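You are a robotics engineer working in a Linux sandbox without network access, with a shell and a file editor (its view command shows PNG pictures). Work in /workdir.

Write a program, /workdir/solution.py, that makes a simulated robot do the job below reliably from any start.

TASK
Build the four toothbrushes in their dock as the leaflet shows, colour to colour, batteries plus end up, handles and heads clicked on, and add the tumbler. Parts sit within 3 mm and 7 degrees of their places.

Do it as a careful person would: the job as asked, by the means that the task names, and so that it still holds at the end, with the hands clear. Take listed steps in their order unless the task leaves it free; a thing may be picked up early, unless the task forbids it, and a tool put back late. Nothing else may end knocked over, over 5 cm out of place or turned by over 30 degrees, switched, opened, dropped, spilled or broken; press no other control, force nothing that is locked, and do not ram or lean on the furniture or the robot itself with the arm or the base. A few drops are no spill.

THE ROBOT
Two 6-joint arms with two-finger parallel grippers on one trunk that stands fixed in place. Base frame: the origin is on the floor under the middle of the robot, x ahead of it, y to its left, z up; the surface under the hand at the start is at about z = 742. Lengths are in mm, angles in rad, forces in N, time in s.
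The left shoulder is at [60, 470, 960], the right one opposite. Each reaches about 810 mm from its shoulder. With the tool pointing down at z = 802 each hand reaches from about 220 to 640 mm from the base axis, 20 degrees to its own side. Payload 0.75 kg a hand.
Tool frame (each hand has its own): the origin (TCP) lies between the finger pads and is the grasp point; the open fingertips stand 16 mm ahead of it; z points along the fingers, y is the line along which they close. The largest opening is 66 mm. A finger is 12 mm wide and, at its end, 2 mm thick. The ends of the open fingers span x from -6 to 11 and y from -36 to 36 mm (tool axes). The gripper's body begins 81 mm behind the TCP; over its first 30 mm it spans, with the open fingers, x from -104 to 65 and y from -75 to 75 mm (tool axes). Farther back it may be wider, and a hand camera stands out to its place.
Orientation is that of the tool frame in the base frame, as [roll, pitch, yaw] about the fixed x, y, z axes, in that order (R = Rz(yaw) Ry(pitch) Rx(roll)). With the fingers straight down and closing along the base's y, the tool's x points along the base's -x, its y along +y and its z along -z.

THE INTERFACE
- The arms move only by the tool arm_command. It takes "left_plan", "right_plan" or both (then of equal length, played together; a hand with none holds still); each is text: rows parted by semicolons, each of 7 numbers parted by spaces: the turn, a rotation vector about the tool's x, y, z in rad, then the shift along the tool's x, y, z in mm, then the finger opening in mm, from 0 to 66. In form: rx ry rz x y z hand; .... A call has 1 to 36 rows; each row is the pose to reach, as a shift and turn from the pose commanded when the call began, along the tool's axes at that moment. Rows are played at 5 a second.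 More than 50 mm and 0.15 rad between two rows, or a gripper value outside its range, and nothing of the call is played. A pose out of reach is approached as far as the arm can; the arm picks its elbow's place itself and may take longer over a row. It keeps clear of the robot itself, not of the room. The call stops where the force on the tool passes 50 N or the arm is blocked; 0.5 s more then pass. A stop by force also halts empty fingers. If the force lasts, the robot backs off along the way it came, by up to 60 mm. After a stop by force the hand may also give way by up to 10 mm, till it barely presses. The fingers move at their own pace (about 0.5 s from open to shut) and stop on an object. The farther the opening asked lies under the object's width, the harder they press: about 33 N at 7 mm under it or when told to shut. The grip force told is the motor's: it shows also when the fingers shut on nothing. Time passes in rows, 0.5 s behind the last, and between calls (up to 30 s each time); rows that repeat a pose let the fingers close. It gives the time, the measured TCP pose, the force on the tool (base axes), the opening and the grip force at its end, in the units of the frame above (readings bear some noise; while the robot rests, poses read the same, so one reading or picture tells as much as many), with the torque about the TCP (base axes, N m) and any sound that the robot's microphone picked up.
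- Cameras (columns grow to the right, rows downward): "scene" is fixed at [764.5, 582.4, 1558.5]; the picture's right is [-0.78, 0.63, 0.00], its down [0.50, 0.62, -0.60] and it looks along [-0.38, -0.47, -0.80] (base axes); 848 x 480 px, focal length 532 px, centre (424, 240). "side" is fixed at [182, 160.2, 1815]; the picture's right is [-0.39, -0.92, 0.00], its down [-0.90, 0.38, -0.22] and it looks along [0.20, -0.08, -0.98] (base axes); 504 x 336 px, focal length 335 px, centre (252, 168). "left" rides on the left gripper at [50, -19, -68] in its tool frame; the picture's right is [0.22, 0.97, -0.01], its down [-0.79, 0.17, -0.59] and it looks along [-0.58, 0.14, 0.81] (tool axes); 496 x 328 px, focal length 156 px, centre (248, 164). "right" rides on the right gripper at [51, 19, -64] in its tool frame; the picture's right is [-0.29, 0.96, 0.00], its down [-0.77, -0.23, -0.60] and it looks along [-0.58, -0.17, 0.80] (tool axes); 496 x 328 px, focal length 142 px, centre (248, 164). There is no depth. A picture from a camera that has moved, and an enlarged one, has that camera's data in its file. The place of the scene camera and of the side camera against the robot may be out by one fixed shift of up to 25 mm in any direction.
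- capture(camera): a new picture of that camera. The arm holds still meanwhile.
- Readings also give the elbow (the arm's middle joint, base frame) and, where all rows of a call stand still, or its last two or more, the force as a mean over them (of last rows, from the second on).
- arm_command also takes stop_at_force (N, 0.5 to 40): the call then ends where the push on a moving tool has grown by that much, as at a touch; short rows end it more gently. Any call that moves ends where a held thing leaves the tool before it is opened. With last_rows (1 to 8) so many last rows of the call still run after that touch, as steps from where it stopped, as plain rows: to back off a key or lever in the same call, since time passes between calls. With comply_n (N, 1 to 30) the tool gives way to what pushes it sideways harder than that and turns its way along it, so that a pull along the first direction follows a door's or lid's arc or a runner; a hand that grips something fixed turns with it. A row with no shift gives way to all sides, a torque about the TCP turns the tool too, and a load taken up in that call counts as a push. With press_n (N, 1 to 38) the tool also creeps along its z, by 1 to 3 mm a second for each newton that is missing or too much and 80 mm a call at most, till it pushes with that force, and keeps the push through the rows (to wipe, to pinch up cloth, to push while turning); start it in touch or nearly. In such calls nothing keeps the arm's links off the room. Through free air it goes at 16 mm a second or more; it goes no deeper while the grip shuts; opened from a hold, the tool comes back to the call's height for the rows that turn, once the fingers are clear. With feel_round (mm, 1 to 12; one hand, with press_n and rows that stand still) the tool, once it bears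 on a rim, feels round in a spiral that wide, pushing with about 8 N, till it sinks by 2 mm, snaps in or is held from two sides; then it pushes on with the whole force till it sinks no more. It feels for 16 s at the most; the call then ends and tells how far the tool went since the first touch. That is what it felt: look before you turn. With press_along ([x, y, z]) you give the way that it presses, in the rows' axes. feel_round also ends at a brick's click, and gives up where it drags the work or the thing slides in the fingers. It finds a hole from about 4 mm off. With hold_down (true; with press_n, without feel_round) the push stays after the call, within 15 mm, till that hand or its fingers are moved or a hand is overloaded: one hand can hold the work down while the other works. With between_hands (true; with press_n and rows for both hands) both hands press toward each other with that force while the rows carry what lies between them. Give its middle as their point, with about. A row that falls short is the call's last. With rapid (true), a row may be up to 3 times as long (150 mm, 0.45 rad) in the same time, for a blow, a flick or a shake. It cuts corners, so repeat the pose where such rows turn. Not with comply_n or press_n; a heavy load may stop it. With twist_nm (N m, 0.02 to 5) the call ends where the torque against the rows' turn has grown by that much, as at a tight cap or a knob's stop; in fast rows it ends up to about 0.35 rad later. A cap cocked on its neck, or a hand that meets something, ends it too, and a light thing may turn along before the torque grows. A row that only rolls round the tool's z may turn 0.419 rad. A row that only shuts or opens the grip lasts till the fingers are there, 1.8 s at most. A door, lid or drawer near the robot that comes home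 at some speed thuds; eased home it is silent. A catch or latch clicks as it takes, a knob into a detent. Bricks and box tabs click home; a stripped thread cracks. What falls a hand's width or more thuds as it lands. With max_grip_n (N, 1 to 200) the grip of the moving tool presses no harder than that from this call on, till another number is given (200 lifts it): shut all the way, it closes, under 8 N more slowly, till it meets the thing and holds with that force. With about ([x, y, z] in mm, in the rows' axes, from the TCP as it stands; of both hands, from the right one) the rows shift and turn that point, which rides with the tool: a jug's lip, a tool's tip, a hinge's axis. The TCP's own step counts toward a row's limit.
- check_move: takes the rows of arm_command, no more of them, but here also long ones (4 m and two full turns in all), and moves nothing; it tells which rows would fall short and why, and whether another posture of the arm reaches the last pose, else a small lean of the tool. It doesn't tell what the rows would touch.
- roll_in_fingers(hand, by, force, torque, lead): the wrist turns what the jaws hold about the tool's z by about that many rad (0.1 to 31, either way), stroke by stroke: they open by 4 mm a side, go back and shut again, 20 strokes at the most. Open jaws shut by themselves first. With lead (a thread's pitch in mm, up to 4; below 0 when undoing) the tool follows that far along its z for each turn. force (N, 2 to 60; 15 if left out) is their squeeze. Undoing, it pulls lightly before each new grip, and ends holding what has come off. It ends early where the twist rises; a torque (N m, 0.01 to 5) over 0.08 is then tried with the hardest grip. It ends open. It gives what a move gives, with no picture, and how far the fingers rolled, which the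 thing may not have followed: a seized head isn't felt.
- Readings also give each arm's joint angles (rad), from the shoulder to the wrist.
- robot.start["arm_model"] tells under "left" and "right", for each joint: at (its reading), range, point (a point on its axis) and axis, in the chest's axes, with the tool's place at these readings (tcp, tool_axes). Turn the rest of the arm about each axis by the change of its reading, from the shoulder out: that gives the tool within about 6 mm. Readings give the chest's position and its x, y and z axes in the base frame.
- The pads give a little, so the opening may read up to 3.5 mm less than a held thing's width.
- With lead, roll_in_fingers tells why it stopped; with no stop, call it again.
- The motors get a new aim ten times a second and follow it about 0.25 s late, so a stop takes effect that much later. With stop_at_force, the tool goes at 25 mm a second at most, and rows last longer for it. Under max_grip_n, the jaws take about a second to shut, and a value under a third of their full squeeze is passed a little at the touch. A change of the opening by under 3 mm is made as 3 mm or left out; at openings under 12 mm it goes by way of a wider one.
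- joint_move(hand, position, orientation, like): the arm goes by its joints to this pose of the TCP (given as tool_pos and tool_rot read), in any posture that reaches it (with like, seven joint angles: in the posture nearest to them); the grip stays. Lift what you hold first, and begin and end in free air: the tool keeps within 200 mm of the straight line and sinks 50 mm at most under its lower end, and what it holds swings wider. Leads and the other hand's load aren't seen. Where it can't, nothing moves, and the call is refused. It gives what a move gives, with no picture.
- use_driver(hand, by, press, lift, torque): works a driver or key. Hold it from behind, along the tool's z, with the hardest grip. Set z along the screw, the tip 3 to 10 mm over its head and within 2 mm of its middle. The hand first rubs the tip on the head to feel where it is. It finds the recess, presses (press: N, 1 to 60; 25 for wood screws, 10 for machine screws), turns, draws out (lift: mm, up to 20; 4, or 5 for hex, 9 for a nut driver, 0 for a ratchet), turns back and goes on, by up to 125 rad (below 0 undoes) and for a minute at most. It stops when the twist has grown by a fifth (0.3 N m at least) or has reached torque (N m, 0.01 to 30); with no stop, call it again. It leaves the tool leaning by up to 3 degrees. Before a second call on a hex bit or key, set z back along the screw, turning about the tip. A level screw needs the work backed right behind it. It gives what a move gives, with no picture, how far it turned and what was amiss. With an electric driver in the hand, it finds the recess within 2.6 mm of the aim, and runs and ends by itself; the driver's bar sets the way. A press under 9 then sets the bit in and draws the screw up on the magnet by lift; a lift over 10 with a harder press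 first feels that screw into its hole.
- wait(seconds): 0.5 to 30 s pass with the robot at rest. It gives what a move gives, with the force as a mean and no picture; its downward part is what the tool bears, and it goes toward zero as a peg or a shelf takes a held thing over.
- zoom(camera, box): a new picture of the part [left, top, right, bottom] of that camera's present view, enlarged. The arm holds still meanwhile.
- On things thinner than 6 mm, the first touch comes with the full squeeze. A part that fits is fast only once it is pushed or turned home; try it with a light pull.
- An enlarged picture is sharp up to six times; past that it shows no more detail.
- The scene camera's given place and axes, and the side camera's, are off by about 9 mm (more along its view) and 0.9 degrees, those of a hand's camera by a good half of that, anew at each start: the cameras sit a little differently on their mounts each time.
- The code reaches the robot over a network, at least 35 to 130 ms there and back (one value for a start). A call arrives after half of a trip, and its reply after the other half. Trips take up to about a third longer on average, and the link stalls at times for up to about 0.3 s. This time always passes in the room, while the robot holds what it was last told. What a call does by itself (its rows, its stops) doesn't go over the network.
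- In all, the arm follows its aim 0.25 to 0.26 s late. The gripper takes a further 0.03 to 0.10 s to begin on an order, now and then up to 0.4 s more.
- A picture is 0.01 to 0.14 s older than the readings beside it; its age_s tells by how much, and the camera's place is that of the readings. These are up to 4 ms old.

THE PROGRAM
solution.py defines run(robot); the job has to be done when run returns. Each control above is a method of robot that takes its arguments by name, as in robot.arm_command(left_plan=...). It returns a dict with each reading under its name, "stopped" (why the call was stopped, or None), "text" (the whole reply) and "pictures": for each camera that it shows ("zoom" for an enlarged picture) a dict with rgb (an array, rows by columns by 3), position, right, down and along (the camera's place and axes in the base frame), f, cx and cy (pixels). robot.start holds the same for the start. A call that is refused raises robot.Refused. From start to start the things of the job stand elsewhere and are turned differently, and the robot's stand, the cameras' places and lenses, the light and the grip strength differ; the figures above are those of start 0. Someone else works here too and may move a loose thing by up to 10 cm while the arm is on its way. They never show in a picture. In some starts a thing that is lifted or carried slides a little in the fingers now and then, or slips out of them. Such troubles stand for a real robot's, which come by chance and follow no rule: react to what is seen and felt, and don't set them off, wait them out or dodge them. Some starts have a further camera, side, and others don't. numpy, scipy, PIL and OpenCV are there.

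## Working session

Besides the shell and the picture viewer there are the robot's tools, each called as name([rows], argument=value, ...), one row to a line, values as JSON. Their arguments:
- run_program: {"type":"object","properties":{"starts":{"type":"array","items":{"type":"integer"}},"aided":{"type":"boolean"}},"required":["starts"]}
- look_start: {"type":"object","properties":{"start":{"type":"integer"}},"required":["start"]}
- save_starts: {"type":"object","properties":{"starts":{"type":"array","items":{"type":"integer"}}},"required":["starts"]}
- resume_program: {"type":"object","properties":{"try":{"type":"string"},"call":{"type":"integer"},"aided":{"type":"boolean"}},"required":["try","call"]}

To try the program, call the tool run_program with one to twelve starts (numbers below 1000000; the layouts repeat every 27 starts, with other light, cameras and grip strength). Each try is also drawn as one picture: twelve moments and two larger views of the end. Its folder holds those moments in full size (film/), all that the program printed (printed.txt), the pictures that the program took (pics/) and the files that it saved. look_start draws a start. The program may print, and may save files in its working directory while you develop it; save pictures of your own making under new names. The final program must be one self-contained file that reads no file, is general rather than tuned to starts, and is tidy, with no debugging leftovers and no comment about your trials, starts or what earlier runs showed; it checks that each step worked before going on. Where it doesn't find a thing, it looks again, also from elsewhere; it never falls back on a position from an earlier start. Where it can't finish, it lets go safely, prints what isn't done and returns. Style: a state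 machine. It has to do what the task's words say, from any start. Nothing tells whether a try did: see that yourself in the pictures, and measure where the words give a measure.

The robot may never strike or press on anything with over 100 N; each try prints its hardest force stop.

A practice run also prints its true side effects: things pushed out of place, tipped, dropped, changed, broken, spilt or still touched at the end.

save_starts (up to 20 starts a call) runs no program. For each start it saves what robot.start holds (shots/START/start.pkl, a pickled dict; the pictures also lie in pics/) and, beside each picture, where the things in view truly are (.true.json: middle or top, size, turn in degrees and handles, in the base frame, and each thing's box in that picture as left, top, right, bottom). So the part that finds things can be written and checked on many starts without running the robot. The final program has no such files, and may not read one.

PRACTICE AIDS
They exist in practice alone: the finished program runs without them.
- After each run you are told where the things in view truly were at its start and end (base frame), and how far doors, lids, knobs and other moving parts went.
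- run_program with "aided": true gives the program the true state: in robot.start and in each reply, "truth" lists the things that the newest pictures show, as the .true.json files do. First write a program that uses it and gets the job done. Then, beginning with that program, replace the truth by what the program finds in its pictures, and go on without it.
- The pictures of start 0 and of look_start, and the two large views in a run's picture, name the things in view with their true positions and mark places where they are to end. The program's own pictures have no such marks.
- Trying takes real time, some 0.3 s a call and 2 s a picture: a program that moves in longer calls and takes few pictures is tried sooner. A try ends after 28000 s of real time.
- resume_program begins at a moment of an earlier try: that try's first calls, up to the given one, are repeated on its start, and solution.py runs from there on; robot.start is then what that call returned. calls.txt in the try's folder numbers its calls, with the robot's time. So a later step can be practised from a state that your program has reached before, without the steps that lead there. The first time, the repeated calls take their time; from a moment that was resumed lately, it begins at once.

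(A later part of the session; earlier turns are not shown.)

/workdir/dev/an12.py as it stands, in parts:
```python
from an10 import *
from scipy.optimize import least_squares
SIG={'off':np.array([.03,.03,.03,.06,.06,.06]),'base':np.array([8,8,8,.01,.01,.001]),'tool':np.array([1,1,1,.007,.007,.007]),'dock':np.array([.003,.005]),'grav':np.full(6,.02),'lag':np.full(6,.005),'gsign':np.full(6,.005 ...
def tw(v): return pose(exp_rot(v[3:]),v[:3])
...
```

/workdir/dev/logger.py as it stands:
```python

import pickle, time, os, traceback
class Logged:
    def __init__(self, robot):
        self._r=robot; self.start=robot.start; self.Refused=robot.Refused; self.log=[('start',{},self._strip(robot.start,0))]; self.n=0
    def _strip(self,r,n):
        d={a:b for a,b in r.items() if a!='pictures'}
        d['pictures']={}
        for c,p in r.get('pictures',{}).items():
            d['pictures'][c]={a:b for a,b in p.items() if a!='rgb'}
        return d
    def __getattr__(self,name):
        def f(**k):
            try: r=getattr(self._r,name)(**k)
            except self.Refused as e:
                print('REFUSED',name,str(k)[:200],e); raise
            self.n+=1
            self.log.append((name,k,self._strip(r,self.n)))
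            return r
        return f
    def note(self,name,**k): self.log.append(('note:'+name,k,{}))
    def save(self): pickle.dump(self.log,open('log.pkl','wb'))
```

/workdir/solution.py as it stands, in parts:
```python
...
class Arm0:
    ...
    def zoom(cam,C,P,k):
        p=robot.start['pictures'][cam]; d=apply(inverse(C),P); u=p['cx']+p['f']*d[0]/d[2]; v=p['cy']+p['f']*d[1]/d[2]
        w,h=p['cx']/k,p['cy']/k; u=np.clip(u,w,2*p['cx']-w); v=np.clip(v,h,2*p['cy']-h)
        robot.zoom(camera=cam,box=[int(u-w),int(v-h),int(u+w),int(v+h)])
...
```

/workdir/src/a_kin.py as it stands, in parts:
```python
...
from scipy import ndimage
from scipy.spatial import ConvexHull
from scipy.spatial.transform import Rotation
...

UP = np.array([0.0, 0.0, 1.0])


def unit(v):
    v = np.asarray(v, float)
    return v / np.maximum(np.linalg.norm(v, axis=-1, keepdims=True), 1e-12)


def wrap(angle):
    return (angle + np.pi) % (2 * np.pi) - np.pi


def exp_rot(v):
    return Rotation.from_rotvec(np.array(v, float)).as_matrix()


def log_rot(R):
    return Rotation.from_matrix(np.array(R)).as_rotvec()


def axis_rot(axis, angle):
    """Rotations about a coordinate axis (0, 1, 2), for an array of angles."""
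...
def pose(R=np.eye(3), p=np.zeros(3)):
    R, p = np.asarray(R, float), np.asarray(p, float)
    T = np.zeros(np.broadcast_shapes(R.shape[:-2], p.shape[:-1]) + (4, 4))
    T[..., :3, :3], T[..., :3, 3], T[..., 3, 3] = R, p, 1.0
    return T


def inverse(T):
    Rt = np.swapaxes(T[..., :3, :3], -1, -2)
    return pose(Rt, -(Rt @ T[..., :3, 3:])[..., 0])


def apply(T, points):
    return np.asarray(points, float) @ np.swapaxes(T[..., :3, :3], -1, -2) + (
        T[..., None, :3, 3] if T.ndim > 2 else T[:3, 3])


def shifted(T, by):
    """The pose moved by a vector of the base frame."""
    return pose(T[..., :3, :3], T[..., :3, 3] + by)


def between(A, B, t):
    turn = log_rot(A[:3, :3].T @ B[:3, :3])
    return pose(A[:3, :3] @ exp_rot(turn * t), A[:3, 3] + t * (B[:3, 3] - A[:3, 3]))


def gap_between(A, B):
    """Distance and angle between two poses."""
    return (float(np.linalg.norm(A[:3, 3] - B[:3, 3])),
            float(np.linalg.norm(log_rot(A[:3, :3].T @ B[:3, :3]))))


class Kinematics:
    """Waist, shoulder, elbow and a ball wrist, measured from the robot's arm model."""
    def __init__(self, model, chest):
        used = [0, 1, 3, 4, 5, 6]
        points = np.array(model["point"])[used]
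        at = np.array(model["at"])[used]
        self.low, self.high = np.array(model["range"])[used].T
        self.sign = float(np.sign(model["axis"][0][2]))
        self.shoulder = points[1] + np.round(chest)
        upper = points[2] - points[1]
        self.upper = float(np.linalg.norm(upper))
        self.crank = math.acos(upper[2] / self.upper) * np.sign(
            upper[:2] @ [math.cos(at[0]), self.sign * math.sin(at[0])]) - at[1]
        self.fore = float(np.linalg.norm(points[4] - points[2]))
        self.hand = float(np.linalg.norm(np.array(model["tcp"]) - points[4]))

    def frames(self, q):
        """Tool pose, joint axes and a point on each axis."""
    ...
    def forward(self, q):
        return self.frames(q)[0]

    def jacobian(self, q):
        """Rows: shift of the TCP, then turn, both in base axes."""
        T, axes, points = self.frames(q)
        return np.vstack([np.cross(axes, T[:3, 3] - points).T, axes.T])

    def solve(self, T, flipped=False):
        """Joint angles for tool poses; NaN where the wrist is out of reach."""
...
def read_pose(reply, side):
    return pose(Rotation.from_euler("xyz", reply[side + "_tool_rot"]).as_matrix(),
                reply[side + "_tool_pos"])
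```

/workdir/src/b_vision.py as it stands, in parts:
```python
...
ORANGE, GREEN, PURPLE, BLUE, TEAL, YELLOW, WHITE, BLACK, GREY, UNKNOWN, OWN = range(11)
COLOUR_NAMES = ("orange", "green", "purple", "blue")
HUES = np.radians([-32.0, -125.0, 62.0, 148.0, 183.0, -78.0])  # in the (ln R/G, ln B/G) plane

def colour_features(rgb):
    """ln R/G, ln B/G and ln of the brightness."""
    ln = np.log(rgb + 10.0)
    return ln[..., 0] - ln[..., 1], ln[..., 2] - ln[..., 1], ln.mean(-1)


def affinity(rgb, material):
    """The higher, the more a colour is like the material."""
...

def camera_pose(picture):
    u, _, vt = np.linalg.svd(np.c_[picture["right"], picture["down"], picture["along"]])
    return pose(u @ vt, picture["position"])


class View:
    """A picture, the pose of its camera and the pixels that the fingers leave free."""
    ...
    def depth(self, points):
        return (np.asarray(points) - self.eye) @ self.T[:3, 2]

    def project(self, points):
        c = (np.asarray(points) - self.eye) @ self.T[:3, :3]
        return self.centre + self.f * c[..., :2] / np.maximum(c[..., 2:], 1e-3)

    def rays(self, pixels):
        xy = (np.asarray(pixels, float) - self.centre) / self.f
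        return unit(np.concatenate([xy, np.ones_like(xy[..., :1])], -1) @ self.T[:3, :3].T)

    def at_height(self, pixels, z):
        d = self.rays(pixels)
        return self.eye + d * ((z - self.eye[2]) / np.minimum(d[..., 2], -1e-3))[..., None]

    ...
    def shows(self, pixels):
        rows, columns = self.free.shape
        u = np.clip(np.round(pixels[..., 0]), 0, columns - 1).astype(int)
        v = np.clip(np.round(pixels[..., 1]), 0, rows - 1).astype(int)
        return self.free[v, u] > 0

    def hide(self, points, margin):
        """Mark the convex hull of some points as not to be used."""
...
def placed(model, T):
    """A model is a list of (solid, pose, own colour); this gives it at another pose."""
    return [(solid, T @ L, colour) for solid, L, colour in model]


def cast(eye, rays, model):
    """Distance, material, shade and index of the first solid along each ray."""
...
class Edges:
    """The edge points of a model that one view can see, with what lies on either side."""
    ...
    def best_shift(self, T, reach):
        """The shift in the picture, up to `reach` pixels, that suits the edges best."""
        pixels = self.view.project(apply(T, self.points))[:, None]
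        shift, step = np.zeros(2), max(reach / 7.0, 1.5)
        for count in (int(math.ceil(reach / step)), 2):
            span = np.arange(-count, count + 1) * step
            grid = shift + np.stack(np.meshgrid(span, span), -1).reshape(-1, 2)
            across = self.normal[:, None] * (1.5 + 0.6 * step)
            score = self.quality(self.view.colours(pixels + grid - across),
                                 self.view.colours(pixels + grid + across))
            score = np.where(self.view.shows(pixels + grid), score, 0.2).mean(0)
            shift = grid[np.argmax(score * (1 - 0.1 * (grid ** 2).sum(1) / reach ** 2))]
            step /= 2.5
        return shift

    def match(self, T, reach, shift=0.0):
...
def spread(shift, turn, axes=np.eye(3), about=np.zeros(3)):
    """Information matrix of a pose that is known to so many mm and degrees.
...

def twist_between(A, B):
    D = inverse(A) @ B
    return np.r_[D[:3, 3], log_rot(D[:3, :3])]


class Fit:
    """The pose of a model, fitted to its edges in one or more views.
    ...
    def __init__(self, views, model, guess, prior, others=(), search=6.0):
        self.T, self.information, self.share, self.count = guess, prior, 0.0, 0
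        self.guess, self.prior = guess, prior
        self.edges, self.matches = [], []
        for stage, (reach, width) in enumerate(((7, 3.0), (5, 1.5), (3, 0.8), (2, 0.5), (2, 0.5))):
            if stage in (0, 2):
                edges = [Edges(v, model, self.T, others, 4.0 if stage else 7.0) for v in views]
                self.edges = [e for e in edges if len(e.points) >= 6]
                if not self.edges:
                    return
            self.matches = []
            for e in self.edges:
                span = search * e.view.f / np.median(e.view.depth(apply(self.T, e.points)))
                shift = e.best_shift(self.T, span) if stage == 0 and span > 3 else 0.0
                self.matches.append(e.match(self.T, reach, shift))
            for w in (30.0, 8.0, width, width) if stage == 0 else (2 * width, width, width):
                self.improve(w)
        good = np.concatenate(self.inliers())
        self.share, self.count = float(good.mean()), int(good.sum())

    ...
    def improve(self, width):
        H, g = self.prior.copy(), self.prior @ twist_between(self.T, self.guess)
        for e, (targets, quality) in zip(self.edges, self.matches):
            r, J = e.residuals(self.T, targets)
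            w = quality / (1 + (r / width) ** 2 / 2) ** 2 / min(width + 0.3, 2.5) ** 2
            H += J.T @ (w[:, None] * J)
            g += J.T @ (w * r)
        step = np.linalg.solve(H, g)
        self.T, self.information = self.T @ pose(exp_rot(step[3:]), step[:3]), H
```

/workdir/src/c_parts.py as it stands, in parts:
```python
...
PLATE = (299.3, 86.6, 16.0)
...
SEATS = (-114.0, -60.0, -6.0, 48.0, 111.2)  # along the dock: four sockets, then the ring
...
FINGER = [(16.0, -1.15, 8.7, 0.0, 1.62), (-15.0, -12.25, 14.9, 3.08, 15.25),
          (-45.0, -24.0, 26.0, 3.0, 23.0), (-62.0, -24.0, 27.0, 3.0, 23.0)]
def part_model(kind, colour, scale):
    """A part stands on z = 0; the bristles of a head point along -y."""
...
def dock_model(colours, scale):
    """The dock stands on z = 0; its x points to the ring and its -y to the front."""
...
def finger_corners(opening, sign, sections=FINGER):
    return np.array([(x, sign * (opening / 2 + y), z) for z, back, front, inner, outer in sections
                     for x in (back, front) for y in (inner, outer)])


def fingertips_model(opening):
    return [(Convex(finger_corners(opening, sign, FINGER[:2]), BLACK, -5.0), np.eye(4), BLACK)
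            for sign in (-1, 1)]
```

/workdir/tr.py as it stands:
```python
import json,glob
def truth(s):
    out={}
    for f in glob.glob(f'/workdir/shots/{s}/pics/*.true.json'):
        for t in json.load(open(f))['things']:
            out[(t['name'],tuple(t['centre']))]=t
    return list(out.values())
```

```bash
cd /workdir && python - <<'E'
import re
p='src/a_kin.py'; s=open(p).read()
s=s.replace("from scipy.spatial import ConvexHull","from scipy.optimize import least_squares\nfrom scipy.spatial import ConvexHull")
s=s.replace("UP = np.array([0.0, 0.0, 1.0])\n","UP = np.array([0.0, 0.0, 1.0])\nJOINTS = [0, 1, 3, 4, 5, 6]  # the third of the seven readings is no joint\n")
s=s.replace("        used = [0, 1, 3, 4, 5, 6]\n","").replace("[used]","[JOINTS]")
s=s.replace('''def between(A, B, t):''','''def twist(v):
    """The pose given by a shift and a rotation vector."""
    return pose(exp_rot(v[3:]), v[:3])


def twist_between(A, B):
    D = inverse(A) @ B
    return np.concatenate([D[..., :3, 3], log_rot(D[..., :3, :3])], -1)


def between(A, B, t):''')
open(p,'w').write(s)
p='src/b_vision.py'; s=open(p).read()
s=s.replace('''def twist_between(A, B):
    D = inverse(A) @ B
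    return np.r_[D[:3, 3], log_rot(D[:3, :3])]


''','')
s=s.replace("[-32.0, -125.0, 62.0, 148.0, 183.0, -78.0]","[-42.0, -135.0, 61.0, 128.0, 180.0, -74.0]")
s=s.replace("self.T @ pose(exp_rot(step[3:]), step[:3]), H","self.T @ twist(step), H")
s=s.replace('''def camera_pose(picture):''','''def white_balance(picture):
    """Channel gains that make the palest pixels of a picture neutral."""
    rgb = np.asarray(picture["rgb"], float).reshape(-1, 3)
    white = rgb[rgb.min(1) >= np.percentile(rgb.min(1), 99)].mean(0) + 1.0
    return np.clip(white[1] / white, 0.8, 1.25)


def camera_pose(picture):''')
s=s.replace('''that suits the edges best."""''','''that suits the edges best, and how well."""''')
s=s.replace('''            step /= 2.5
        return shift
''','''            step /= 2.5
        return shift, float(score.max())
''').replace("e.best_shift(self.T, span) if","e.best_shift(self.T, span)[0] if")
open(p,'w').write(s)
E
cat >> src/c_parts.py <<'E'


# Per kind: the height of its most telling patch of colour, how it lies (height of that point
# and tilt in degrees) and spheres along its axis (height, radius) that stand for its bulk.
MARK = {"barrel": 24.0, "battery": 20.0, "handle": 49.0, "head": 10.0, "tumbler": 42.0}
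LYING = {"barrel": (13.4, 90), "battery": (7.2, 90), "handle": (12.6, 92.5), "head": (7.0, 90),
         "tumbler": (24.6, 85.3)}
BULK = {"barrel": [(12, 14), (26, 15), (36, 13.5)],
        "battery": [(8, 8), (20, 8), (32, 8), (45, 9)],
        "handle": [(10, 15), (24, 14.5), (40, 14), (56, 13.5), (70, 12.5), (87, 5), (95, 4.5)],
        "head": [(6, 8.5), (17, 8), (29, 6.5), (40, 5), (49, 5), (58, 5), (66, 11.5)],
        "tumbler": [(20, 25), (40, 26.5), (62, 31)]}
RACK_TOP = 12.5


class Part:
    """One part of the set and what is known of it."""

    def __init__(self, kind, colour, scale):
        self.kind, self.colour, self.scale = kind, colour, scale
        self.model = part_model(kind, colour, scale)
        self.mark = np.array([0, 0, MARK[kind] * scale])
        self.bulk = np.array([(0, 0, z, r) for z, r in BULK[kind]]) * scale
        self.T = None  # its pose, while that is known and it is not in a hand
        self.seat = None  # its place in the dock, once it is there
        self.certainty = 0.0

    def __str__(self):
        return f"{COLOUR_NAMES[self.colour]} {self.kind}" if self.colour <= BLUE else self.kind

    def spheres(self, T):
        return np.c_[apply(T, self.bulk[:, :3]), self.bulk[:, 3]]

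    def resting(self, lying, heading, floor, roll=0.0):
        """Its pose on a floor of that height, with the mark above the origin."""
        if not lying:
            return pose(axis_rot(2, heading), [0, 0, floor])
        height, tilt = LYING[self.kind]
        R = axis_rot(2, heading) @ axis_rot(1, math.radians(tilt)) @ axis_rot(2, roll)
        return pose(R, UP * (floor + height * self.scale) - R @ self.mark)


class Dock:
    def __init__(self, colours, scale, T):
        self.colours, self.scale, self.T = colours, scale, T
        self.model = dock_model(colours, scale)

    def corners(self):
        return apply(self.T, box_corners((-150, -44, 0), (150, 44, 25)) * self.scale)


def box_corners(low, high):
    return np.array([(x, y, z) for x in (low[0], high[0]) for y in (low[1], high[1])
                     for z in (low[2], high[2])], float)


def box_distance(points, low, high):
    """Signed distance of points from a box."""
    out = np.maximum(np.asarray(low) - points, points - np.asarray(high))
    return np.sqrt((np.maximum(out, 0) ** 2).sum(-1)) + np.minimum(out.max(-1), 0)
E
cat > src/d_arm.py <<'E'
from c_parts import *  # DEV


# ----------------------------------------------------------------------------
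# One arm: its true geometry, its soft joints and its camera
# ----------------------------------------------------------------------------

# A joint comes to rest off its aim by its sag (rad per N m of gravity), and short of that by
# its friction (rad, and rad per N m). What this leaves out is learnt from move to move.
SAG = np.array([0.0, 2.3, 2.5, 10.0, 8.0, 8.0]) * 1e-3
FRICTION = np.array([2.8, 3.5, 4.5, 4.0, 3.8, 3.5]) * 1e-3
LOAD_FRICTION = np.array([0.0, 1.4, 1.3, 4.0, 2.0, 15.0]) * 1e-3
STIFFNESS = np.array([43.0, 265.0, 227.0, 40.0, 40.0, 20.0])  # N m per rad


class Setback(Exception):
    """A step did not go as planned."""


class Arm:
    def __init__(self, robot, side):
        self.robot, self.side = robot, side
        self.kin = Kinematics(robot.start["arm_model"][side], robot.start["chest position"])
        self.set_errors(np.zeros(18))
        self.clicks = 0
        self.read(robot.start)
        self.aim, self.in_step = self.q.copy(), False
        self.opening = 66.0
        self.learnt = np.zeros((2, 6))
        self.held, self.grip = None, None  # the part in the fingers and its pose in the tool
        self.lens = robot.start["pictures"][side]
        self.balance = white_balance(self.lens)
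        self.mount = self.find_mount(inverse(read_pose(robot.start, side)) @ camera_pose(self.lens))

    def find_mount(self, told):
        """Where the camera really sits, from how it sees the fingertips."""
        fits = [Fit([View(self.lens, told)], fingertips_model(self.gap), pose(p=told[:3, 2] * d),
                    spread((4, 4, 8), 0.35, told[:3, :3], told[:3, 3]), search=8) for d in (-8, 0, 8)]
        return inverse(max(fits, key=lambda fit: fit.share).T) @ told

    def set_errors(self, errors):
        self.offsets, self.base, self.tip = errors[:6], twist(errors[6:12]), twist(errors[12:])

    def tool_at(self, q):
        """The true pose of the tool at these joint readings."""
        return self.base @ self.kin.forward(q + self.offsets) @ self.tip

    def joints_for(self, T):
        return self.kin.solve(inverse(self.base) @ T @ inverse(self.tip)) - self.offsets

    @property
    def tool(self):
        return self.tool_at(self.q)

    def read(self, reply):
        """Take in a reply; the joint readings are sharpened by the reading of the tool's pose."""
        q, T = np.array(reply[self.side + "_joint angles"])[JOINTS], read_pose(reply, self.side)
        F, noise = self.kin.forward(q), np.array([0.15, 0.15, 0.15, 1e-3, 1e-3, 1e-3])
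        J = self.kin.jacobian(q) / noise[:, None]
        miss = np.r_[T[:3, 3] - F[:3, 3], log_rot(T[:3, :3] @ F[:3, :3].T)] / noise
        self.q = q + np.linalg.solve(J.T @ J + np.eye(6) / 8e-4 ** 2, J.T @ miss)
        self.gap = float(reply[self.side + "_finger_gap"])
        self.force = np.array(reply[self.side + "_ft_force"])
        self.clicks += len(re.findall("click", reply.get("text") or ""))

    def gravity(self, q):
        """The torque of the arm's own weight on each joint, in N m."""
        T, axes, points = self.kin.frames(q)
        links = ((0.8, 0.33 * points[1] + 0.67 * points[2], 2),
                 (0.85, 0.37 * points[2] + 0.63 * points[3], 3), (0.75, apply(T, [-20, 0, -110]), 6))
        return sum((np.cross(centre - points, -9.81e-3 * mass * UP) * axes).sum(1) * (np.arange(6) < n)
                   for mass, centre, n in links)

    def lag(self, q, way):
        """Reading less aim, for joints that have come there in the given directions."""
        load = self.gravity(q)
        return (SAG * load - way * (FRICTION + LOAD_FRICTION * np.abs(load))
                + self.learnt[(way > 0) * 1, range(6)])

    def play(self, aims, **options):
        """Send joint aims as rows."""
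        for first in range(0, len(aims), 36):
            chunk = np.array(aims[first:first + 36])
            steps = twist_between(self.kin.forward(self.aim), self.kin.forward(chunk))
            plan = "; ".join("%.6f %.6f %.6f %.3f %.3f %.3f %.1f" % (*s[3:], *s[:3], self.opening)
                             for s in steps)
            reply = self.robot.arm_command(**{self.side + "_plan": plan}, **options)
            self.read(reply)
            self.aim = chunk[-1]
            if reply["stopped"]:
                self.aim, self.in_step = self.q - SAG * self.gravity(self.q), False
                raise Setback(f"the {self.side} arm was stopped: {reply['stopped']}")

    def get_in_step(self):
        """Rows count from the commanded pose; this makes that pose known."""
        if not self.in_step:
            T = self.kin.forward(self.aim)
            self.read(self.robot.joint_move(
                hand=self.side, position=T[:3, 3].tolist(), like=np.insert(self.aim, 2, 0).tolist(),
                orientation=Rotation.from_matrix(T[:3, :3]).as_euler("xyz").tolist()))
            self.in_step = True

    def follow(self, path, free=True):
        """Bring the joints along a path. In free air, learn how far they lag."""
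        start, last, aim, aims = self.q, self.q, self.aim, []
        way = np.zeros(6)
        if np.abs(path[-1] - start).max() > 0.3:
            self.learnt *= 0.5
        for q in path:
            moving = np.abs(q - last) > 7e-4
            way, last = np.where(moving, np.sign(q - last), way), np.where(moving, q, last)
            aim = np.where(way != 0, q - self.lag(q, way), aim)
            aims.append(aim)
        self.play(aims + [aim])
        if free:
            miss = np.clip(self.q - path[-1], -0.008, 0.008)
            rows = (way > 0) * 1, range(6)
            self.learnt[rows] = np.clip(self.learnt[rows] + 0.7 * miss * (way != 0), -0.015, 0.015)

    def glide(self, T, pace=8.0, free=True):
        """Move the tool along a straight line, slowing down toward its end."""
        start = self.tool
        distance, angle = gap_between(start, T)
        count = int(max(distance / pace, angle / 0.05)) + (2 if distance > 3 else 1)
        shares = np.sin(np.pi / 2 * np.arange(1, count + 1) / count)
        path = self.joints_for(np.array([between(start, T, share) for share in shares]))
        if self.kin.slack(path).min() < 0 or np.abs(np.diff(np.vstack([self.q, path]), axis=0)).max() > 0.6:
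            raise Setback(f"the {self.side} arm cannot reach there")
        self.follow(path, free)

    def set_fingers(self, opening, force=200):
        self.opening = float(np.clip(opening, 0, 66))
        self.play([self.aim] * 2, max_grip_n=force)

    def look(self, points=None, margin=10.0):
        """A view from the hand, enlarged to the given points and so many mm around them."""
        tool = self.tool
        whole = View(self.lens, tool @ self.mount)
        size = np.array(whole.free.shape[::-1])
        share = 1.0
        if points is not None:
            pixels = whole.project(points)
            pad = (margin * whole.f / np.maximum(whole.depth(points), 20.0))[:, None]
            low, high = np.clip((pixels - pad).min(0), 0, size), np.clip((pixels + pad).max(0), 0, size)
            share = max(((high - low) / size).max(), 1 / 6)
        if share > 0.92:
            picture = self.robot.capture(camera=self.side)["pictures"][self.side]
        else:
            corner = np.clip((low + high - share * size) / 2, 0, size * (1 - share))
            box = np.r_[corner, corner + share * size].round().astype(int).tolist()
            picture = self.robot.zoom(camera=self.side, box=box)["pictures"]["zoom"]
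        view = View(picture, whole.T, self.balance)
        for sign in (-1, 1):
            for first in (0, 1):
                view.hide(apply(tool, finger_corners(self.gap, sign, FINGER[first:2 + 2 * first])),
                          1.5 + view.f / 120)
        return view
E
cat > src/e_room.py <<'E'
from d_arm import *  # DEV


# ----------------------------------------------------------------------------
# What stands where, and how a hand gets about without touching it
# ----------------------------------------------------------------------------

# The hand behind the fingers, as boxes in the tool's frame: rail, wrist, camera and motor.
HAND = [((-20, -76, -108), (20, 76, -80)), ((-40, -42, -200), (40, 42, -100)),
        ((40, -33, -100), (68, 33, -62)), ((-112, -24, -137), (-20, 24, -90))]
HAND_CORNERS = np.vstack([box_corners(*box) for box in HAND])
PARKED = np.array([0.0, -0.3, 1.7, 0.0, 1.7, 0.0])
CLUTTER = 36.0  # the hand's body stays this far above the table, for holders and racks
FAR = 3000.0


def hand_distance(points, opening):
    """Distance of points, given in the tool's frame, from the hand."""
    sections = np.array(FINGER[::-1])
    back, front, inner, outer = (np.interp(points[..., 2], sections[:, 0], sections[:, k])
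                                 for k in range(1, 5))
    folded = np.stack([points[..., 0], np.abs(points[..., 1]) - opening / 2, points[..., 2]], -1)
    distance = box_distance(folded, np.stack([back, inner, np.full_like(back, -81)], -1),
                            np.stack([front, outer, np.full_like(back, FINGER[0][0])], -1))
    for box in HAND:
        distance = np.minimum(distance, box_distance(points, *box))
    return distance


def awkwardness(arm, q):
    """A cost for postures near the joints' limits, at full stretch or with a straight wrist."""
    stretch = q[..., 2] + arm.offsets[2] - arm.kin.crank
    slack = arm.kin.slack(q)
    cost = (3 * np.maximum(0.35 - slack, 0) + 3 * np.maximum(0.65 - q[..., 4], 0)
            + 3 * np.maximum(0.6 - stretch, 0) + 0.1 * q[..., 3] ** 2 + 0.02 * q[..., 5] ** 2)
    fine = (slack > 0.06) & (stretch > 0.22) & (q[..., 4] > 0.25) & (q[..., 4] < 2.0)
    return np.where(fine, cost, np.inf)


def paced(arm, corners, step=42.0, turn=0.125):
    """Joint angles row by row through the given postures, with a gentle start and end."""
    dense = np.vstack([np.linspace(a, b, 20) for a, b in zip(corners, corners[1:])])
    T = arm.kin.forward(dense)
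    moves = twist_between(T[:-1], T[1:])
    rows = np.max([np.linalg.norm(moves[:, :3], axis=1) / step,
                   np.linalg.norm(moves[:, 3:], axis=1) / turn,
                   np.abs(np.diff(dense, axis=0)).max(1) / (1.6 * turn)], 0)
    along = np.r_[0, np.cumsum(rows + 1e-9)]
    marks = [0.0]
    while marks[-1] < along[-1]:
        marks.append(marks[-1] + min(1.0, 0.3 + 0.8 * marks[-1], 0.04 + 0.5 * (along[-1] - marks[-1])))
    return np.array([np.interp(marks[1:], along, joint) for joint in dense.T]).T


class Room:
    """The table and the things on it."""

    def __init__(self, arms):
        self.arms = arms
        self.table = 742.0
        self.dock = None
        self.parts = []
        self.leaflet = None  # its pose (x along it, z up its face) and its low and high corner
        self.surveyed = False
        self.bumps = []  # spheres where the fingers met something unseen
        self.random = np.random.default_rng(0)

    def others(self, but=None):
        """The solids of everything known, but for one thing."""
        things = [self.dock] + [part for part in self.parts if part.T is not None]
        return [solid for thing in things if thing is not but for solid in placed(thing.model, thing.T)]

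    def boxes(self, arm):
        level = pose(p=UP * self.table)
        boxes = [(level, (-FAR, -FAR, -FAR), (FAR, FAR, 0 if self.surveyed else 100)),
                 (level, (-FAR, -FAR, -FAR), (150, FAR, 105)),
                 (level, (830, -FAR, -FAR), (FAR, FAR, FAR)),
                 (level, (-FAR, 720, -FAR), (FAR, FAR, FAR)),
                 (level, (-FAR, -FAR, -FAR), (FAR, -690, FAR))]
        for other in self.arms:
            boxes.append((pose(p=other.kin.shoulder), (-FAR, -80, -FAR), (70, 80, 40)))
            if other is not arm:
                boxes.append((other.tool, (-115, -80, -240), (70, 80, 20)))
        if self.leaflet:
            boxes.append(self.leaflet)
        elif not self.surveyed:
            boxes.append((pose(axis_rot(1, 0.38), [520, 0, self.table]), (0, -FAR, 0), (FAR, FAR, 320)))
        if self.dock:
            half = np.array(PLATE) * (0.5, 0.5, 1) * self.dock.scale
            boxes.append((self.dock.T, -half, half))
        return boxes

    def spheres(self, but):
        spheres = [np.reshape(self.bumps, (-1, 4))]
        spheres += [part.spheres(part.T) for part in self.parts if part.T is not None and part not in but]
        if self.dock and self.dock not in but:
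            sockets = np.array([(x, 0, 20) for x in SEATS[:4]]) * self.dock.scale
            spheres.append(np.c_[apply(self.dock.T, sockets), np.full(4, 22 * self.dock.scale)])
        if self.leaflet:
            T, low, high = self.leaflet
            rim = [(x, 0, z) for x in (low[0], high[0]) for z in np.linspace(0, high[2], 12)]
            rim += [(x, 0, high[2]) for x in np.linspace(low[0], high[0], 16)]
            spheres.append(np.c_[apply(T, rim), np.full(len(rim), 4.0)])
        return np.vstack(spheres)

    def clearance(self, arm, q, opening, but=(), loaded=False):
        """For each posture the least distance between the arm and anything else."""
        tool, _, joints = arm.kin.frames(q + arm.offsets)
        tool = arm.base @ tool @ arm.tip
        forearm = apply(arm.base, joints[:, 3:4] + np.array([[0.0], [0.2], [0.4]]) * (
            joints[:, 2:3] - joints[:, 3:4]))
        load = arm.held.spheres(arm.grip) if loaded and arm.held else np.zeros((0, 4))
        balls = np.concatenate([forearm, apply(tool, load[:, :3])], 1)
        radii = np.r_[[40.0] * 3, load[:, 3]]
        corners = apply(tool, np.vstack([HAND_CORNERS] + [finger_corners(opening, s) for s in (-1, 1)]))
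        least = corners[:, :len(HAND_CORNERS), 2].min(1) - self.table - CLUTTER
        points, sizes = np.concatenate([balls, corners], 1), np.r_[radii, np.zeros(corners.shape[1])]
        for T, low, high in self.boxes(arm):
            least = np.minimum(least, (box_distance(apply(inverse(T), points), low, high) - sizes).min(1))
        spheres = self.spheres(but)
        spheres = spheres[box_distance(spheres[:, :3], points.min((0, 1)), points.max((0, 1))) < 80]
        if len(spheres):
            to_hand = hand_distance(apply(inverse(tool), spheres[:, :3]), opening)
            to_balls = np.linalg.norm(balls[:, :, None] - spheres[:, :3], axis=-1) - radii[:, None]
            least = np.minimum(least, (np.minimum(to_hand, to_balls.min(1)) - spheres[:, 3]).min(1))
        return least

    def travel(self, arm, goal):
        """Take an arm to a posture, over whatever is in the way."""
        arm.get_in_step()
        best, best_margin = None, -np.inf
        for attempt in range(120):
            corners = np.array([arm.q, goal])
            if attempt:
                vias = corners + min(attempt / 25, 1.0) * self.random.uniform(
                    (-0.1, -0.8, -0.3, -0.2, -0.3, -0.2), (0.1, 0.0, 0.6, 0.2, 0.5, 0.2), (2, 6))
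                vias = np.clip(vias, arm.kin.low + 0.06, arm.kin.high - 0.06)
                vias[:, 2] = np.maximum(vias[:, 2], corners[:, 2].min())
                vias[:, 4] = np.clip(vias[:, 4], 0.3, 1.95)
                corners = np.array([arm.q, *vias, goal])
            path = np.vstack([arm.q, paced(arm, corners, 20.0)])
            free = self.clearance(arm, path, arm.gap, loaded=True)
            way = np.r_[0, np.cumsum(np.abs(np.diff(path, axis=0)) @ (500, 500, 350, 150, 200, 80))]
            needed = np.minimum(np.minimum(free[0] + 0.06 * way, free[-1] + 0.06 * (way[-1] - way)), 28)
            margin = (free - needed).min()
            if margin > best_margin:
                best, best_margin = corners, margin
                touches = free.min() < min(free[0] - 1, free[-1] - 1, 8)
            if best_margin > -3 and not touches:
                break
        if touches:
            raise Setback(f"the {arm.side} arm finds no free way")
        arm.follow(paced(arm, best))

    def park(self, arm):
        if np.abs(arm.q - PARKED).max() > 0.1:
            self.travel(arm, PARKED)

    def engage(self, arm):
        """Only one arm works at a time."""
        for other in self.arms:
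            if other is not arm:
                self.park(other)

    def viewpoints(self, arm, target, distance, elevation, bearing=(-np.pi, np.pi), but=()):
        """Postures that show a point past the fingertips, each with a cost.

        Distance, elevation (degrees) and bearing of the line of sight are given as ranges.
        """
        distance, elevation, bearing, roll = (
            self.random.uniform(*span, 900)
            for span in (distance, np.radians(elevation), bearing, (-np.pi, np.pi)))
        R = axis_rot(2, bearing) @ axis_rot(1, np.pi / 2 + elevation) @ axis_rot(2, roll)
        sight = R[:, :, 2]
        cameras = pose(R @ axis_rot(0, -0.5), target - distance[:, None] * sight)
        q = arm.joints_for(cameras @ inverse(arm.mount))
        cost = awkwardness(arm, q)
        spheres = self.spheres(but)
        if len(spheres):
            offset = target - spheres[:, :3]
            before = np.maximum(sight @ offset.T, 0)
            aside = np.sqrt(np.maximum((offset ** 2).sum(1) - before ** 2, 0)) - spheres[:, 3]
            cost += np.clip((20 - aside) / 8, 0, 3).max(1, where=before > 5, initial=0)
        usable = np.flatnonzero(np.isfinite(cost))[:250]
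        if len(usable):
            usable = usable[self.clearance(arm, q[usable], arm.gap, loaded=True) > 22]
        return q[usable], cost[usable]

    def view_from(self, arm, target, *ranges, **options):
        """Go to the nearest good viewpoint; tells whether there was one."""
        self.engage(arm)
        q, cost = self.viewpoints(arm, np.asarray(target, float), *ranges, **options)
        if len(q):
            self.travel(arm, q[np.argmin(cost + 0.4 * np.linalg.norm(q - arm.q, axis=1))])
        return len(q) > 0

    def nearest_arm(self, point):
        return min(self.arms, key=lambda arm: np.linalg.norm(arm.kin.shoulder - point))
E
cat > src/f_find.py <<'E'
from e_room import *  # DEV


# ----------------------------------------------------------------------------
# Finding things: the dock, the arms' errors, the leaflet and the loose parts
# ----------------------------------------------------------------------------

def patches(view, distance, materials):
    """Patches of colour in a view as (strength, material, pixel), the strongest first."""
    size = max(4.0 * view.f / distance, 1.0)
    tints = np.array([cv2.GaussianBlur(affinity(view.rgb, m), (0, 0), size / 2) for m in range(YELLOW + 1)])
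    found = []
    for material in materials:
        if material == BLACK:
            amount = -0.5 * colour_features(view.rgb)[2] - 0.5 * tints[:YELLOW].max(0)
        else:
            amount = np.maximum(tints[material], 0) * (tints[material] >= tints[:YELLOW].max(0))
        amount = np.where(view.free > 0, amount, np.median(amount[view.free > 0]))
        width = size * (3 if material == TEAL else 1)
        amount = cv2.GaussianBlur(amount, (0, 0), width) - cv2.blur(amount, (int(12 * width) | 1,) * 2)
        peaks = (amount == ndimage.maximum_filter(amount, int(6 * width) | 1)) & (amount > 0.13)
        found += [(float(amount[v, u]), material, np.array([u, v], float))
                  for v, u in np.argwhere(peaks & (view.free > 0))]
    return sorted(found, key=lambda patch: -patch[0])


def spot_dock(view, table):
    """The dock, from four patches of different colours in an even row; None if there is none."""
    found = patches(view, (view.eye[2] - table) * 1.1, range(4))
    if len(found) < 4:
        return None
    colours = np.array([material for _, material, _ in found])
    points = view.at_height([pixel for _, _, pixel in found], table + 28)
    rows = []
    for i, j in np.argwhere(colours[:, None] < colours):
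        length = np.linalg.norm(points[j] - points[i])
        if 120 < length < 205 and max(points[i, 0], points[j, 0]) < 720:
            inner = [c for c in range(4) if c not in colours[[i, j]]]
            for order in (inner, inner[::-1]):
                miss = max(np.linalg.norm(points[colours == c] - points[i] - (points[j] - points[i]) * k / 3,
                                          axis=1).min(initial=FAR) for k, c in zip((1, 2), order))
                rows.append((miss, i, j, (colours[i], *order, colours[j])))
    best, best_share = None, 0.62
    for miss, i, j, order in sorted(row for row in rows if row[0] < 30)[:6]:
        for first, last, way in ((i, j, 1), (j, i, -1)):
            along = unit(points[last] - points[first])
            middle = (points[first] + points[last]) / 2 + 32 * along - 28 * UP
            dock = Dock(order[::way], 0.97, pose(axis_rot(2, math.atan2(along[1], along[0])), middle))
            for _ in range(2):
                fit = Fit([view], dock.model, dock.T, spread(0.1 * view.depth(middle), 5), search=20)
                dock.T = fit.T
            if fit.share > best_share and fit.count > 60:
                ratio = (view.eye[2] - table) / (view.eye[2] - fit.T[2, 3])
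                best, best_share = Dock(dock.colours, dock.scale * ratio, pose(
                    axis_rot(2, heading_of(fit.T)), view.eye + ratio * (fit.T[:3, 3] - view.eye))), fit.share
    return best


def heading_of(T):
    return math.atan2(T[1, 0], T[0, 0])


class Calibration:
    """Works out both arms' errors, the dock's pose and its size from views of the dock."""

    ARM_SPREAD = np.array([0.03] * 3 + [0.06] * 3 + [8, 8, 8, 0.008, 0.008, 0.001] + [1] * 3 + [0.007] * 3)
    SPREAD = np.r_[ARM_SPREAD, ARM_SPREAD, 60, 60, 30, 0.3, 0.2]

    def __init__(self, room):
        self.room, self.first = room, room.dock
        self.sightings = {arm: [] for arm in room.arms}
        self.x = np.zeros(len(self.SPREAD))

    def sight(self, arm):
        """Look at the dock from where the hand is; tells whether it was seen well."""
        dock, rough = self.room.dock, len(self.sightings[arm]) < 3
        view = arm.look(dock.corners(), 45 if rough else 15)
        eye = apply(inverse(dock.T), view.eye)
        fit = Fit([view], dock.model, dock.T, spread(20, 5, about=eye), search=50 if rough else 20)
        for _ in range(2):
            fit = Fit([view], dock.model, fit.T, spread(20, 5, about=eye))
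        if fit.share < 0.66 or fit.count < 120:
            return False
        noise = 4 * np.linalg.inv(fit.information) + np.linalg.inv(spread(0.4, 0.1, about=eye))
        self.sightings[arm].append((arm.q, inverse(view.T) @ fit.T, dock.scale,
                                    np.linalg.cholesky(np.linalg.inv(noise)).T))
        self.x = least_squares(self.misses, self.x, loss="soft_l1", f_scale=2.0, max_nfev=8).x
        self.room.dock = Dock(dock.colours, *self.assume(self.x))
        self.room.table = self.room.dock.T[2, 3]
        return True

    def assume(self, x):
        values = x * self.SPREAD
        for arm, errors in zip(self.room.arms, values[:36].reshape(2, 18)):
            arm.set_errors(errors)
        return (self.first.scale * math.exp(values[40]),
                shifted(self.first.T, values[36:39]) @ pose(axis_rot(2, values[39])))

    def misses(self, x):
        scale, T = self.assume(x)
        misses = [x]
        for arm, sightings in self.sightings.items():
            if sightings:
                q, seen, assumed, weight = (np.array(column) for column in zip(*sightings))
                seen[:, :3, 3] *= scale / assumed[:, None]
                miss = twist_between(seen, inverse(arm.tool_at(q) @ arm.mount) @ T)
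                misses.append((weight @ miss[..., None]).ravel())
        return np.concatenate(misses)

    def measure(self, arm, wanted=9):
        """View the dock from postures that differ as much as they can."""
        room = self.room
        room.engage(arm)
        tried = [arm.q]
        while len(self.sightings[arm]) < wanted and len(tried) <= 2 * wanted:
            q, cost = room.viewpoints(arm, room.dock.T[:3, 3], (190, 330), (42, 90), but=[room.dock])
            if not len(q):
                break
            apart = np.linalg.norm((q[:, None] - tried) * (2, 3, 2, 1, 1.5, 0.5), axis=2).min(1)
            tried.append(q[np.argmax(apart - 0.5 * cost - 0.3 * np.linalg.norm(q - arm.q, axis=1))])
            room.travel(arm, tried[-1])
            self.sight(arm)
        return len(self.sightings[arm]) >= wanted - 3


def stereo_points(first, second):
    """Points in space, from corners that can be followed from one view into another."""
    a, b = (np.clip(view.rgb.mean(2) * 110 / view.rgb.mean(), 0, 255).astype(np.uint8)
            for view in (first, second))
    corners = cv2.goodFeaturesToTrack(a, 700, 0.02, 5, mask=cv2.erode(first.free, np.ones((13, 13))))
    if corners is None:
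        return np.zeros((0, 3))
    corners = corners[:, 0]
    u = first.rays(corners)
    guess = second.project(first.eye + 420 * u).astype(np.float32)
    moved, followed, error = cv2.calcOpticalFlowPyrLK(a, b, corners, guess, winSize=(13, 13), maxLevel=2,
                                                      flags=cv2.OPTFLOW_USE_INITIAL_FLOW)
    v, baseline = second.rays(moved), second.eye - first.eye
    normal = np.cross(u, v)
    distance = (np.cross(baseline, v) * normal).sum(1) / np.maximum((normal ** 2).sum(1), 1e-12)
    good = (followed[:, 0] > 0) & (error[:, 0] < 12) & second.shows(moved) & (distance > 100)
    return (first.eye + distance[:, None] * u)[good & (np.abs(unit(normal) @ baseline) < 2.5)]


def fit_leaflet(points, table, random):
    """The leaflet as a box behind the leaning plane that most of the points lie in."""
    points = points[(points[:, 2] > table + 15) & (points[:, 2] < table + 330) & (points[:, 0] < 1100)]
    if len(points) < 40:
        return None
    trios = points[random.integers(len(points), size=(600, 3))]
    normals = unit(np.cross(trios[:, 1] - trios[:, 0], trios[:, 2] - trios[:, 0]))
    within = np.abs(normals @ points.T - (normals * trios[:, 0]).sum(1)[:, None]) < 7
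    within &= ((np.abs(normals[:, 2]) > 0.2) & (np.abs(normals[:, 2]) < 0.85))[:, None]
    face = points[within[within.sum(1).argmax()]]
    face = face[(np.linalg.norm(face[:, None] - face, axis=2) < 45).sum(1) > 5]
    if len(face) < 40:
        return None
    middle = face.mean(0)
    behind = np.linalg.svd(face - middle, full_matrices=False)[2][2]
    behind *= -np.sign(behind[2])
    along = unit(np.cross(behind, UP))
    upward = np.cross(along, behind)
    T = pose(np.c_[along, behind, upward], middle - upward * (middle[2] - table) / upward[2])
    local = apply(inverse(T), face)
    return T, (local[:, 0].min() - 22, -4, -100), (local[:, 0].max() + 22, 200, local[:, 2].max() + 25)


def find_leaflet(room):
    points = [np.zeros((0, 3))]
    for arm in sorted(room.arms, key=lambda arm: -np.abs(arm.q - PARKED).max()):
        target = np.array([720, 0.3 * arm.kin.shoulder[1] + 50, room.table + 110])
        if room.view_from(arm, target, (380, 450), (25, 40), (-0.4, 0.4)):
            region = target + box_corners((0, -330, -130), (0, 330, 190))
            first = arm.look(region)
            arm.glide(shifted(arm.tool, (0, 0.1 * arm.kin.shoulder[1], 0)), 12.0)
            points.append(stereo_points(first, arm.look(region)))
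    room.leaflet = fit_leaflet(np.vstack(points), room.table, room.random)


def likeness(fit, model, others):
    """The least share of any of a fitted model's materials that looks as it should."""
    view = fit.edges[0].view
    outline = view.project(apply(fit.T, fit.edges[0].points))
    pixels = np.stack(np.meshgrid(*np.linspace(outline.min(0), outline.max(0), 26).T), -1).reshape(-1, 2)
    pixels = pixels[view.shows(pixels)]
    if not len(pixels):
        return 0.0
    _, material, shade, index = cast(view.eye, view.rays(pixels), placed(model, fit.T) + others)
    rgb = view.colours(pixels[None])[0]
    a, b, light = colour_features(rgb)
    light -= np.median(colour_features(view.rgb[::4, ::4][view.free[::4, ::4] > 0])[2])
    tints = np.array([affinity(rgb, m) for m in range(YELLOW + 1)])
    right = {m: (tints[m] > 0.14) & (tints[m] > 0.75 * tints.max(0)) for m in range(YELLOW + 1)}
    right[WHITE] = (np.hypot(a, b) < 0.25) & (light > -0.6)
    right[BLACK] = (np.hypot(a, b) < 0.35) & (light < -0.4)
    own = (index >= 0) & (index < len(model)) & ((shade >= 0) | (material == TEAL))
    shares = [right[m][own & (material == m)].mean() for m in right if (own & (material == m)).sum() >= 8]
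    return float(min(shares, default=0.0))


def resting_prior(part, T, shift, turn):
    """A loose part may be anywhere near, but it keeps its height and its tilt."""
    tilt = 0.7 if T[2, 2] > 0.9 else 20 if part.kind == "head" else 1.5
    return spread((shift, shift, 1.5), (tilt, tilt, turn), T[:3, :3].T, part.mark)


def recognise(room, view, pixel, part, attitudes):
    """How surely a patch in a view is this part (0 to 1), and the fit that tells its pose."""
    guesses = []
    for lying, floor in attitudes:
        headings = 36 if lying else 12 if part.kind == "head" else 1
        for heading in np.linspace(0, 2 * np.pi, headings, False):
            for roll in (0, 1.57, 3.14, 4.71) if lying and part.kind == "head" else (0,):
                T = part.resting(lying, heading, room.table + floor * part.scale, roll)
                guesses.append(shifted(T, view.at_height(pixel, apply(T, part.mark)[2]) * (1, 1, 0)))

    def promise(T):
        edges = Edges(view, part.model, T, spacing=7.0)
        reach = 5 * view.f / max(view.depth(T[:3, 3]), 50)
        return edges.best_shift(T, reach)[1] if len(edges.points) > 10 else 0.0

    others = room.others(part)
    best = 0.0, None
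    for T in sorted(guesses, key=promise)[-3:]:
        fit = Fit([view], part.model, T, resting_prior(part, T, 12, 20), others, 8 + part.bulk[0, 3] / 2)
        if fit.count > 25:
            certainty = fit.share * min(1.0, likeness(fit, part.model, others) / 0.55)
            best = max(best, (certainty, fit), key=lambda result: result[0])
    return best


def explained(room, view, pixel):
    """Whether a known thing shows at a pixel, or no place on the table does."""
    ray = view.rays(pixel[None])
    spot = view.at_height(pixel, room.table + 20)
    if not (150 < spot[0] < 800 and abs(spot[1]) < 680):
        return True
    if room.leaflet and box_distance(apply(inverse(room.leaflet[0]), np.linspace(view.eye, spot, 20)),
                                     *room.leaflet[1:]).min() < -12:
        return True
    return np.isfinite(cast(view.eye, ray, room.others())[0][0])


USUAL = {"barrel": (False, 0), "battery": (False, 0), "handle": (True, 0), "head": (False, RACK_TOP),
         "tumbler": (False, 0)}


def scan(room, arm, centre, radius, fallen=False):
    """Look for the missing parts around a point of the table, from where the hand is."""
    region = centre + box_corners((-radius, -radius, 0), (radius, radius, 30)) * 0.8
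    wide = arm.look(region)
    missing = {part.colour for part in room.parts if part.T is None and part is not arm.held}
    for _, material, pixel in patches(wide, np.linalg.norm(centre - wide.eye), sorted(missing)):
        spot = wide.at_height(pixel, room.table + 20)
        wanted = {part.kind: part for part in room.parts
                  if part.colour == material and part.T is None and part is not arm.held}
        if not wanted or np.linalg.norm(spot - centre) > radius or explained(room, wide, pixel):
            continue
        view = arm.look(spot[None], 70)
        results = [(*recognise(room, view, view.project(spot), part, [attitude]), part)
                   for part in wanted.values()
                   for attitude in {USUAL[part.kind], *([(False, 0), (True, 0)] if fallen else [])}]
        certainty, fit, part = max(results, key=lambda result: result[0])
        trace("scan", material, spot.round(), [(p.kind, round(c, 2), f and round(f.share, 2)) for c, f, p in results])  # DEV
        if certainty > 0.62:
            part.T, part.certainty = fit.T, certainty


def survey(room, fallen=False):
    """Go over the table, piece by piece, until no part is missing."""
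    for arm in sorted(room.arms, key=lambda arm: -np.abs(arm.q - PARKED).max()):
        for x, y in ((340, 130), (570, 130), (570, 420), (320, 420)):
            centre = np.array([x, math.copysign(y, arm.kin.shoulder[1]), room.table])
            if all(part.T is not None for part in room.parts):
                return
            if room.view_from(arm, centre, (290, 350), (52, 66)):
                scan(room, arm, centre, 260, fallen)
E
cat > dev/build.py <<'E'
"""build.py [extra files...]: dev build (keeps trace lines, adds logger). build.py final: clean build."""
import sys,glob,re
final=sys.argv[1:]==['final']
out=''
for f in sorted(glob.glob('/workdir/src/*.py')):
    for l in open(f):
        if l.rstrip().endswith('# DEV') and (final or l.startswith('from ')): continue
        out+=l
if not final:
    out+=open('/workdir/dev/logger.py').read()+open('/workdir/dev/hooks.py').read()
    for f in sys.argv[1:]: out+=open('/workdir/dev/'+f).read()
open('/workdir/solution.py','w').write(out)
compile(out,'solution.py','exec')
E
cat >> src/a_kin.py <<'E'
def trace(*a): pass  # DEV
E
cat > dev/hooks.py <<'E'

np.set_printoptions(precision=2,suppress=True,linewidth=220,legacy='1.25')
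_T=open('trace.txt','w'); _R=[None]
def trace(*a):
    r=_R[0]; print('[%d]'%r.n,*[('%.2f'%x if isinstance(x,float) else x) for x in a],file=_T); _T.flush()
_look=Arm.look
def _look2(self,*a,**k):
    v=_look(self,*a,**k); self.robot.note('view',T=v.T,tool=self.tool,gap=self.gap,balance=self.balance,side=self.side,n=self.robot.n); v.n=self.robot.n; return v
Arm.look=_look2
_run=globals().get('run')
def run(robot):
    robot=Logged(robot); _R[0]=robot; t=time.process_time()
    try: (globals().get('main') or _run)(robot)
    except Exception: traceback.print_exc(); trace(traceback.format_exc())
    trace('cpu',time.process_time()-t); robot.save()
E
cat > dev/exp3.py <<'E'
def setup(robot):
    arms=[Arm(robot,s) for s in ('left','right')]; room=Room(arms)
    for c in ('left','right','scene','side'):
        p=robot.start['pictures'][c]; d=spot_dock(View(p,balance=white_balance(p)),742.)
        trace('dock',c,d and (d.colours,d.scale,d.T[:3,3],heading_of(d.T))); room.dock=room.dock or d
    cal=Calibration(room)
    for a in arms: trace('cal',cal.measure(a),len(cal.sightings[a]),room.dock.scale,room.dock.T[:3,3],np.degrees(heading_of(room.dock.T)),float(np.std(cal.misses(cal.x)[41:])))
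    s=room.dock.scale
    room.parts=[Part(k,c,s) for k in ('barrel','handle','head') for c in range(4)]+[Part('battery',BLACK,s) for _ in range(4)]+[Part('tumbler',TEAL,s)]
    find_leaflet(room); trace('leaflet',room.leaflet and (room.leaflet[0][:3,3],room.leaflet[0][:3,1],np.array(room.leaflet[1:]).ravel()))
    survey(room); room.surveyed=True
    robot.note('state',x=cal.x*cal.SPREAD,dock=(room.dock.colours,s,room.dock.T),leaflet=room.leaflet,parts=[(p.kind,p.colour,p.T,p.certainty) for p in room.parts],mounts=[a.mount for a in arms])
    print('missing',[str(p) for p in room.parts if p.T is None])
    return arms,room
def main(robot):
    arms,room=setup(robot)
    for a in arms:
        room.engage(a)
        for k in range(4):
            q,c=room.viewpoints(a,room.dock.T[:3,3],(260,300),(50,90)); room.travel(a,q[np.argmin(c[:10])]); T=a.tool_at(q[np.argmin(c[:10])]); o=[]
            for h in (0,15,30,38,38,38,46):
                G=shifted(T,np.array([1.5,-1.5,-h])*(h>0))
                if h: a.glide(G)
                e=apply(a.tool,[0,0,40])-apply(G,[0,0,40]); o.append(np.r_[e,1e3*(a.q-a.joints_for(G))])
            robot.note('fine',o=np.array(o))
E
python dev/build.py exp3.py; cd dev; cat > an17.py <<'E'
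from common import *
from f_find import *
from tr import truth
import time
for s in range(14):
    S=pickle.load(open(f'/workdir/shots/{s}/start.pkl','rb')); t=[t for t in truth(s) if 'dock' in t['name']][0]; o=''
    t0=time.time()
    for c in ('left','right','scene','side'):
        p=S['pictures'][c]; d=spot_dock(View(p,balance=white_balance(p)),742.)
        o+=' | '+('none' if d is None else '%s %.2f %s %.0f'%(''.join(map(str,d.colours)),d.scale/t['size'][0]*300,(d.T[:2,3]-t['centre'][:2]).round(),np.degrees(wrap(heading_of(d.T)-np.radians(t['yaw'])))))
    print(s,o,'%.1fs'%(time.time()-t0))
E
python an17.py; python -c "import numpy; print(numpy.__version__)"
```

```text
0  | 0123 0.98 [11. 19.] -1 | 0123 1.04 [-2. 21.] -1 | 0123 0.99 [-18. -15.] -1 | 0123 1.02 [-16.  -3.] -0 2.1s
1  | 0123 1.02 [-19. -14.] -4 | 0123 1.02 [-30.  13.] 0 | 0123 0.99 [-2. -3.] 1 | none 1.5s
2  | 0123 0.96 [20. 35.] -1 | 0123 0.97 [  6. -16.] 2 | 0123 1.01 [19.  3.] -1 | 0123 1.03 [12. -0.] 0 1.8s
3  | 0123 1.01 [-11. -13.] 2 | 0123 1.00 [-7.  6.] 0 | 0123 1.02 [-21.   1.] -1 | none 1.7s
4  | 0123 1.02 [-17.  -5.] -1 | 0123 1.03 [-13.  34.] -3 | 0123 0.99 [-2. -2.] -0 | none 1.7s
5  | 0123 1.00 [-3.  9.] -2 | 0123 1.04 [-3. 18.] 3 | 0123 0.97 [29. 28.] 0 | 0123 1.00 [10.  5.] -0 2.0s
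6  | 0123 0.97 [17.  8.] -2 | 0123 0.95 [  8. -28.] -3 | 0123 0.99 [-8. 23.] 0 | 0123 0.99 [ -9. -14.] -1 2.1s
7  | 0123 0.99 [-16.   1.] 2 | 0123 0.99 [-5. -4.] 3 | 0123 0.98 [-5. 41.] 1 | none 1.3s
8  | 0123 1.02 [18.  3.] 3 | none | 0123 1.01 [ 16. -24.] -0 | none 0.9s
9  | 0123 0.98 [12.  5.] -1 | 0123 1.00 [-0. -5.] 2 | 0123 1.01 [17. 22.] -2 | none 2.0s
10  | 0123 0.97 [-26.  -5.] -0 | 0123 0.97 [-5. -5.] -1 | 0123 0.95 [-8. 12.] -1 | 0123 1.00 [-17.  -9.] 1 2.1s
11  | 0123 0.98 [ -9. -16.] -6 | 0123 1.00 [-16. -23.] -1 | 0123 1.02 [-15. -33.] -1 | none 1.5s
12  | 0123 1.04 [  8. -27.] -1 | none | 0123 0.96 [-9. 41.] 0 | 0123 1.01 [ 7. 18.] 1 1.3s
13  | 0123 0.98 [2. 5.] 1 | none | 0123 0.99 [ -7. -12.] -1 | 0123 1.01 [21. -3.] -1 1.1s
2.3.5
```

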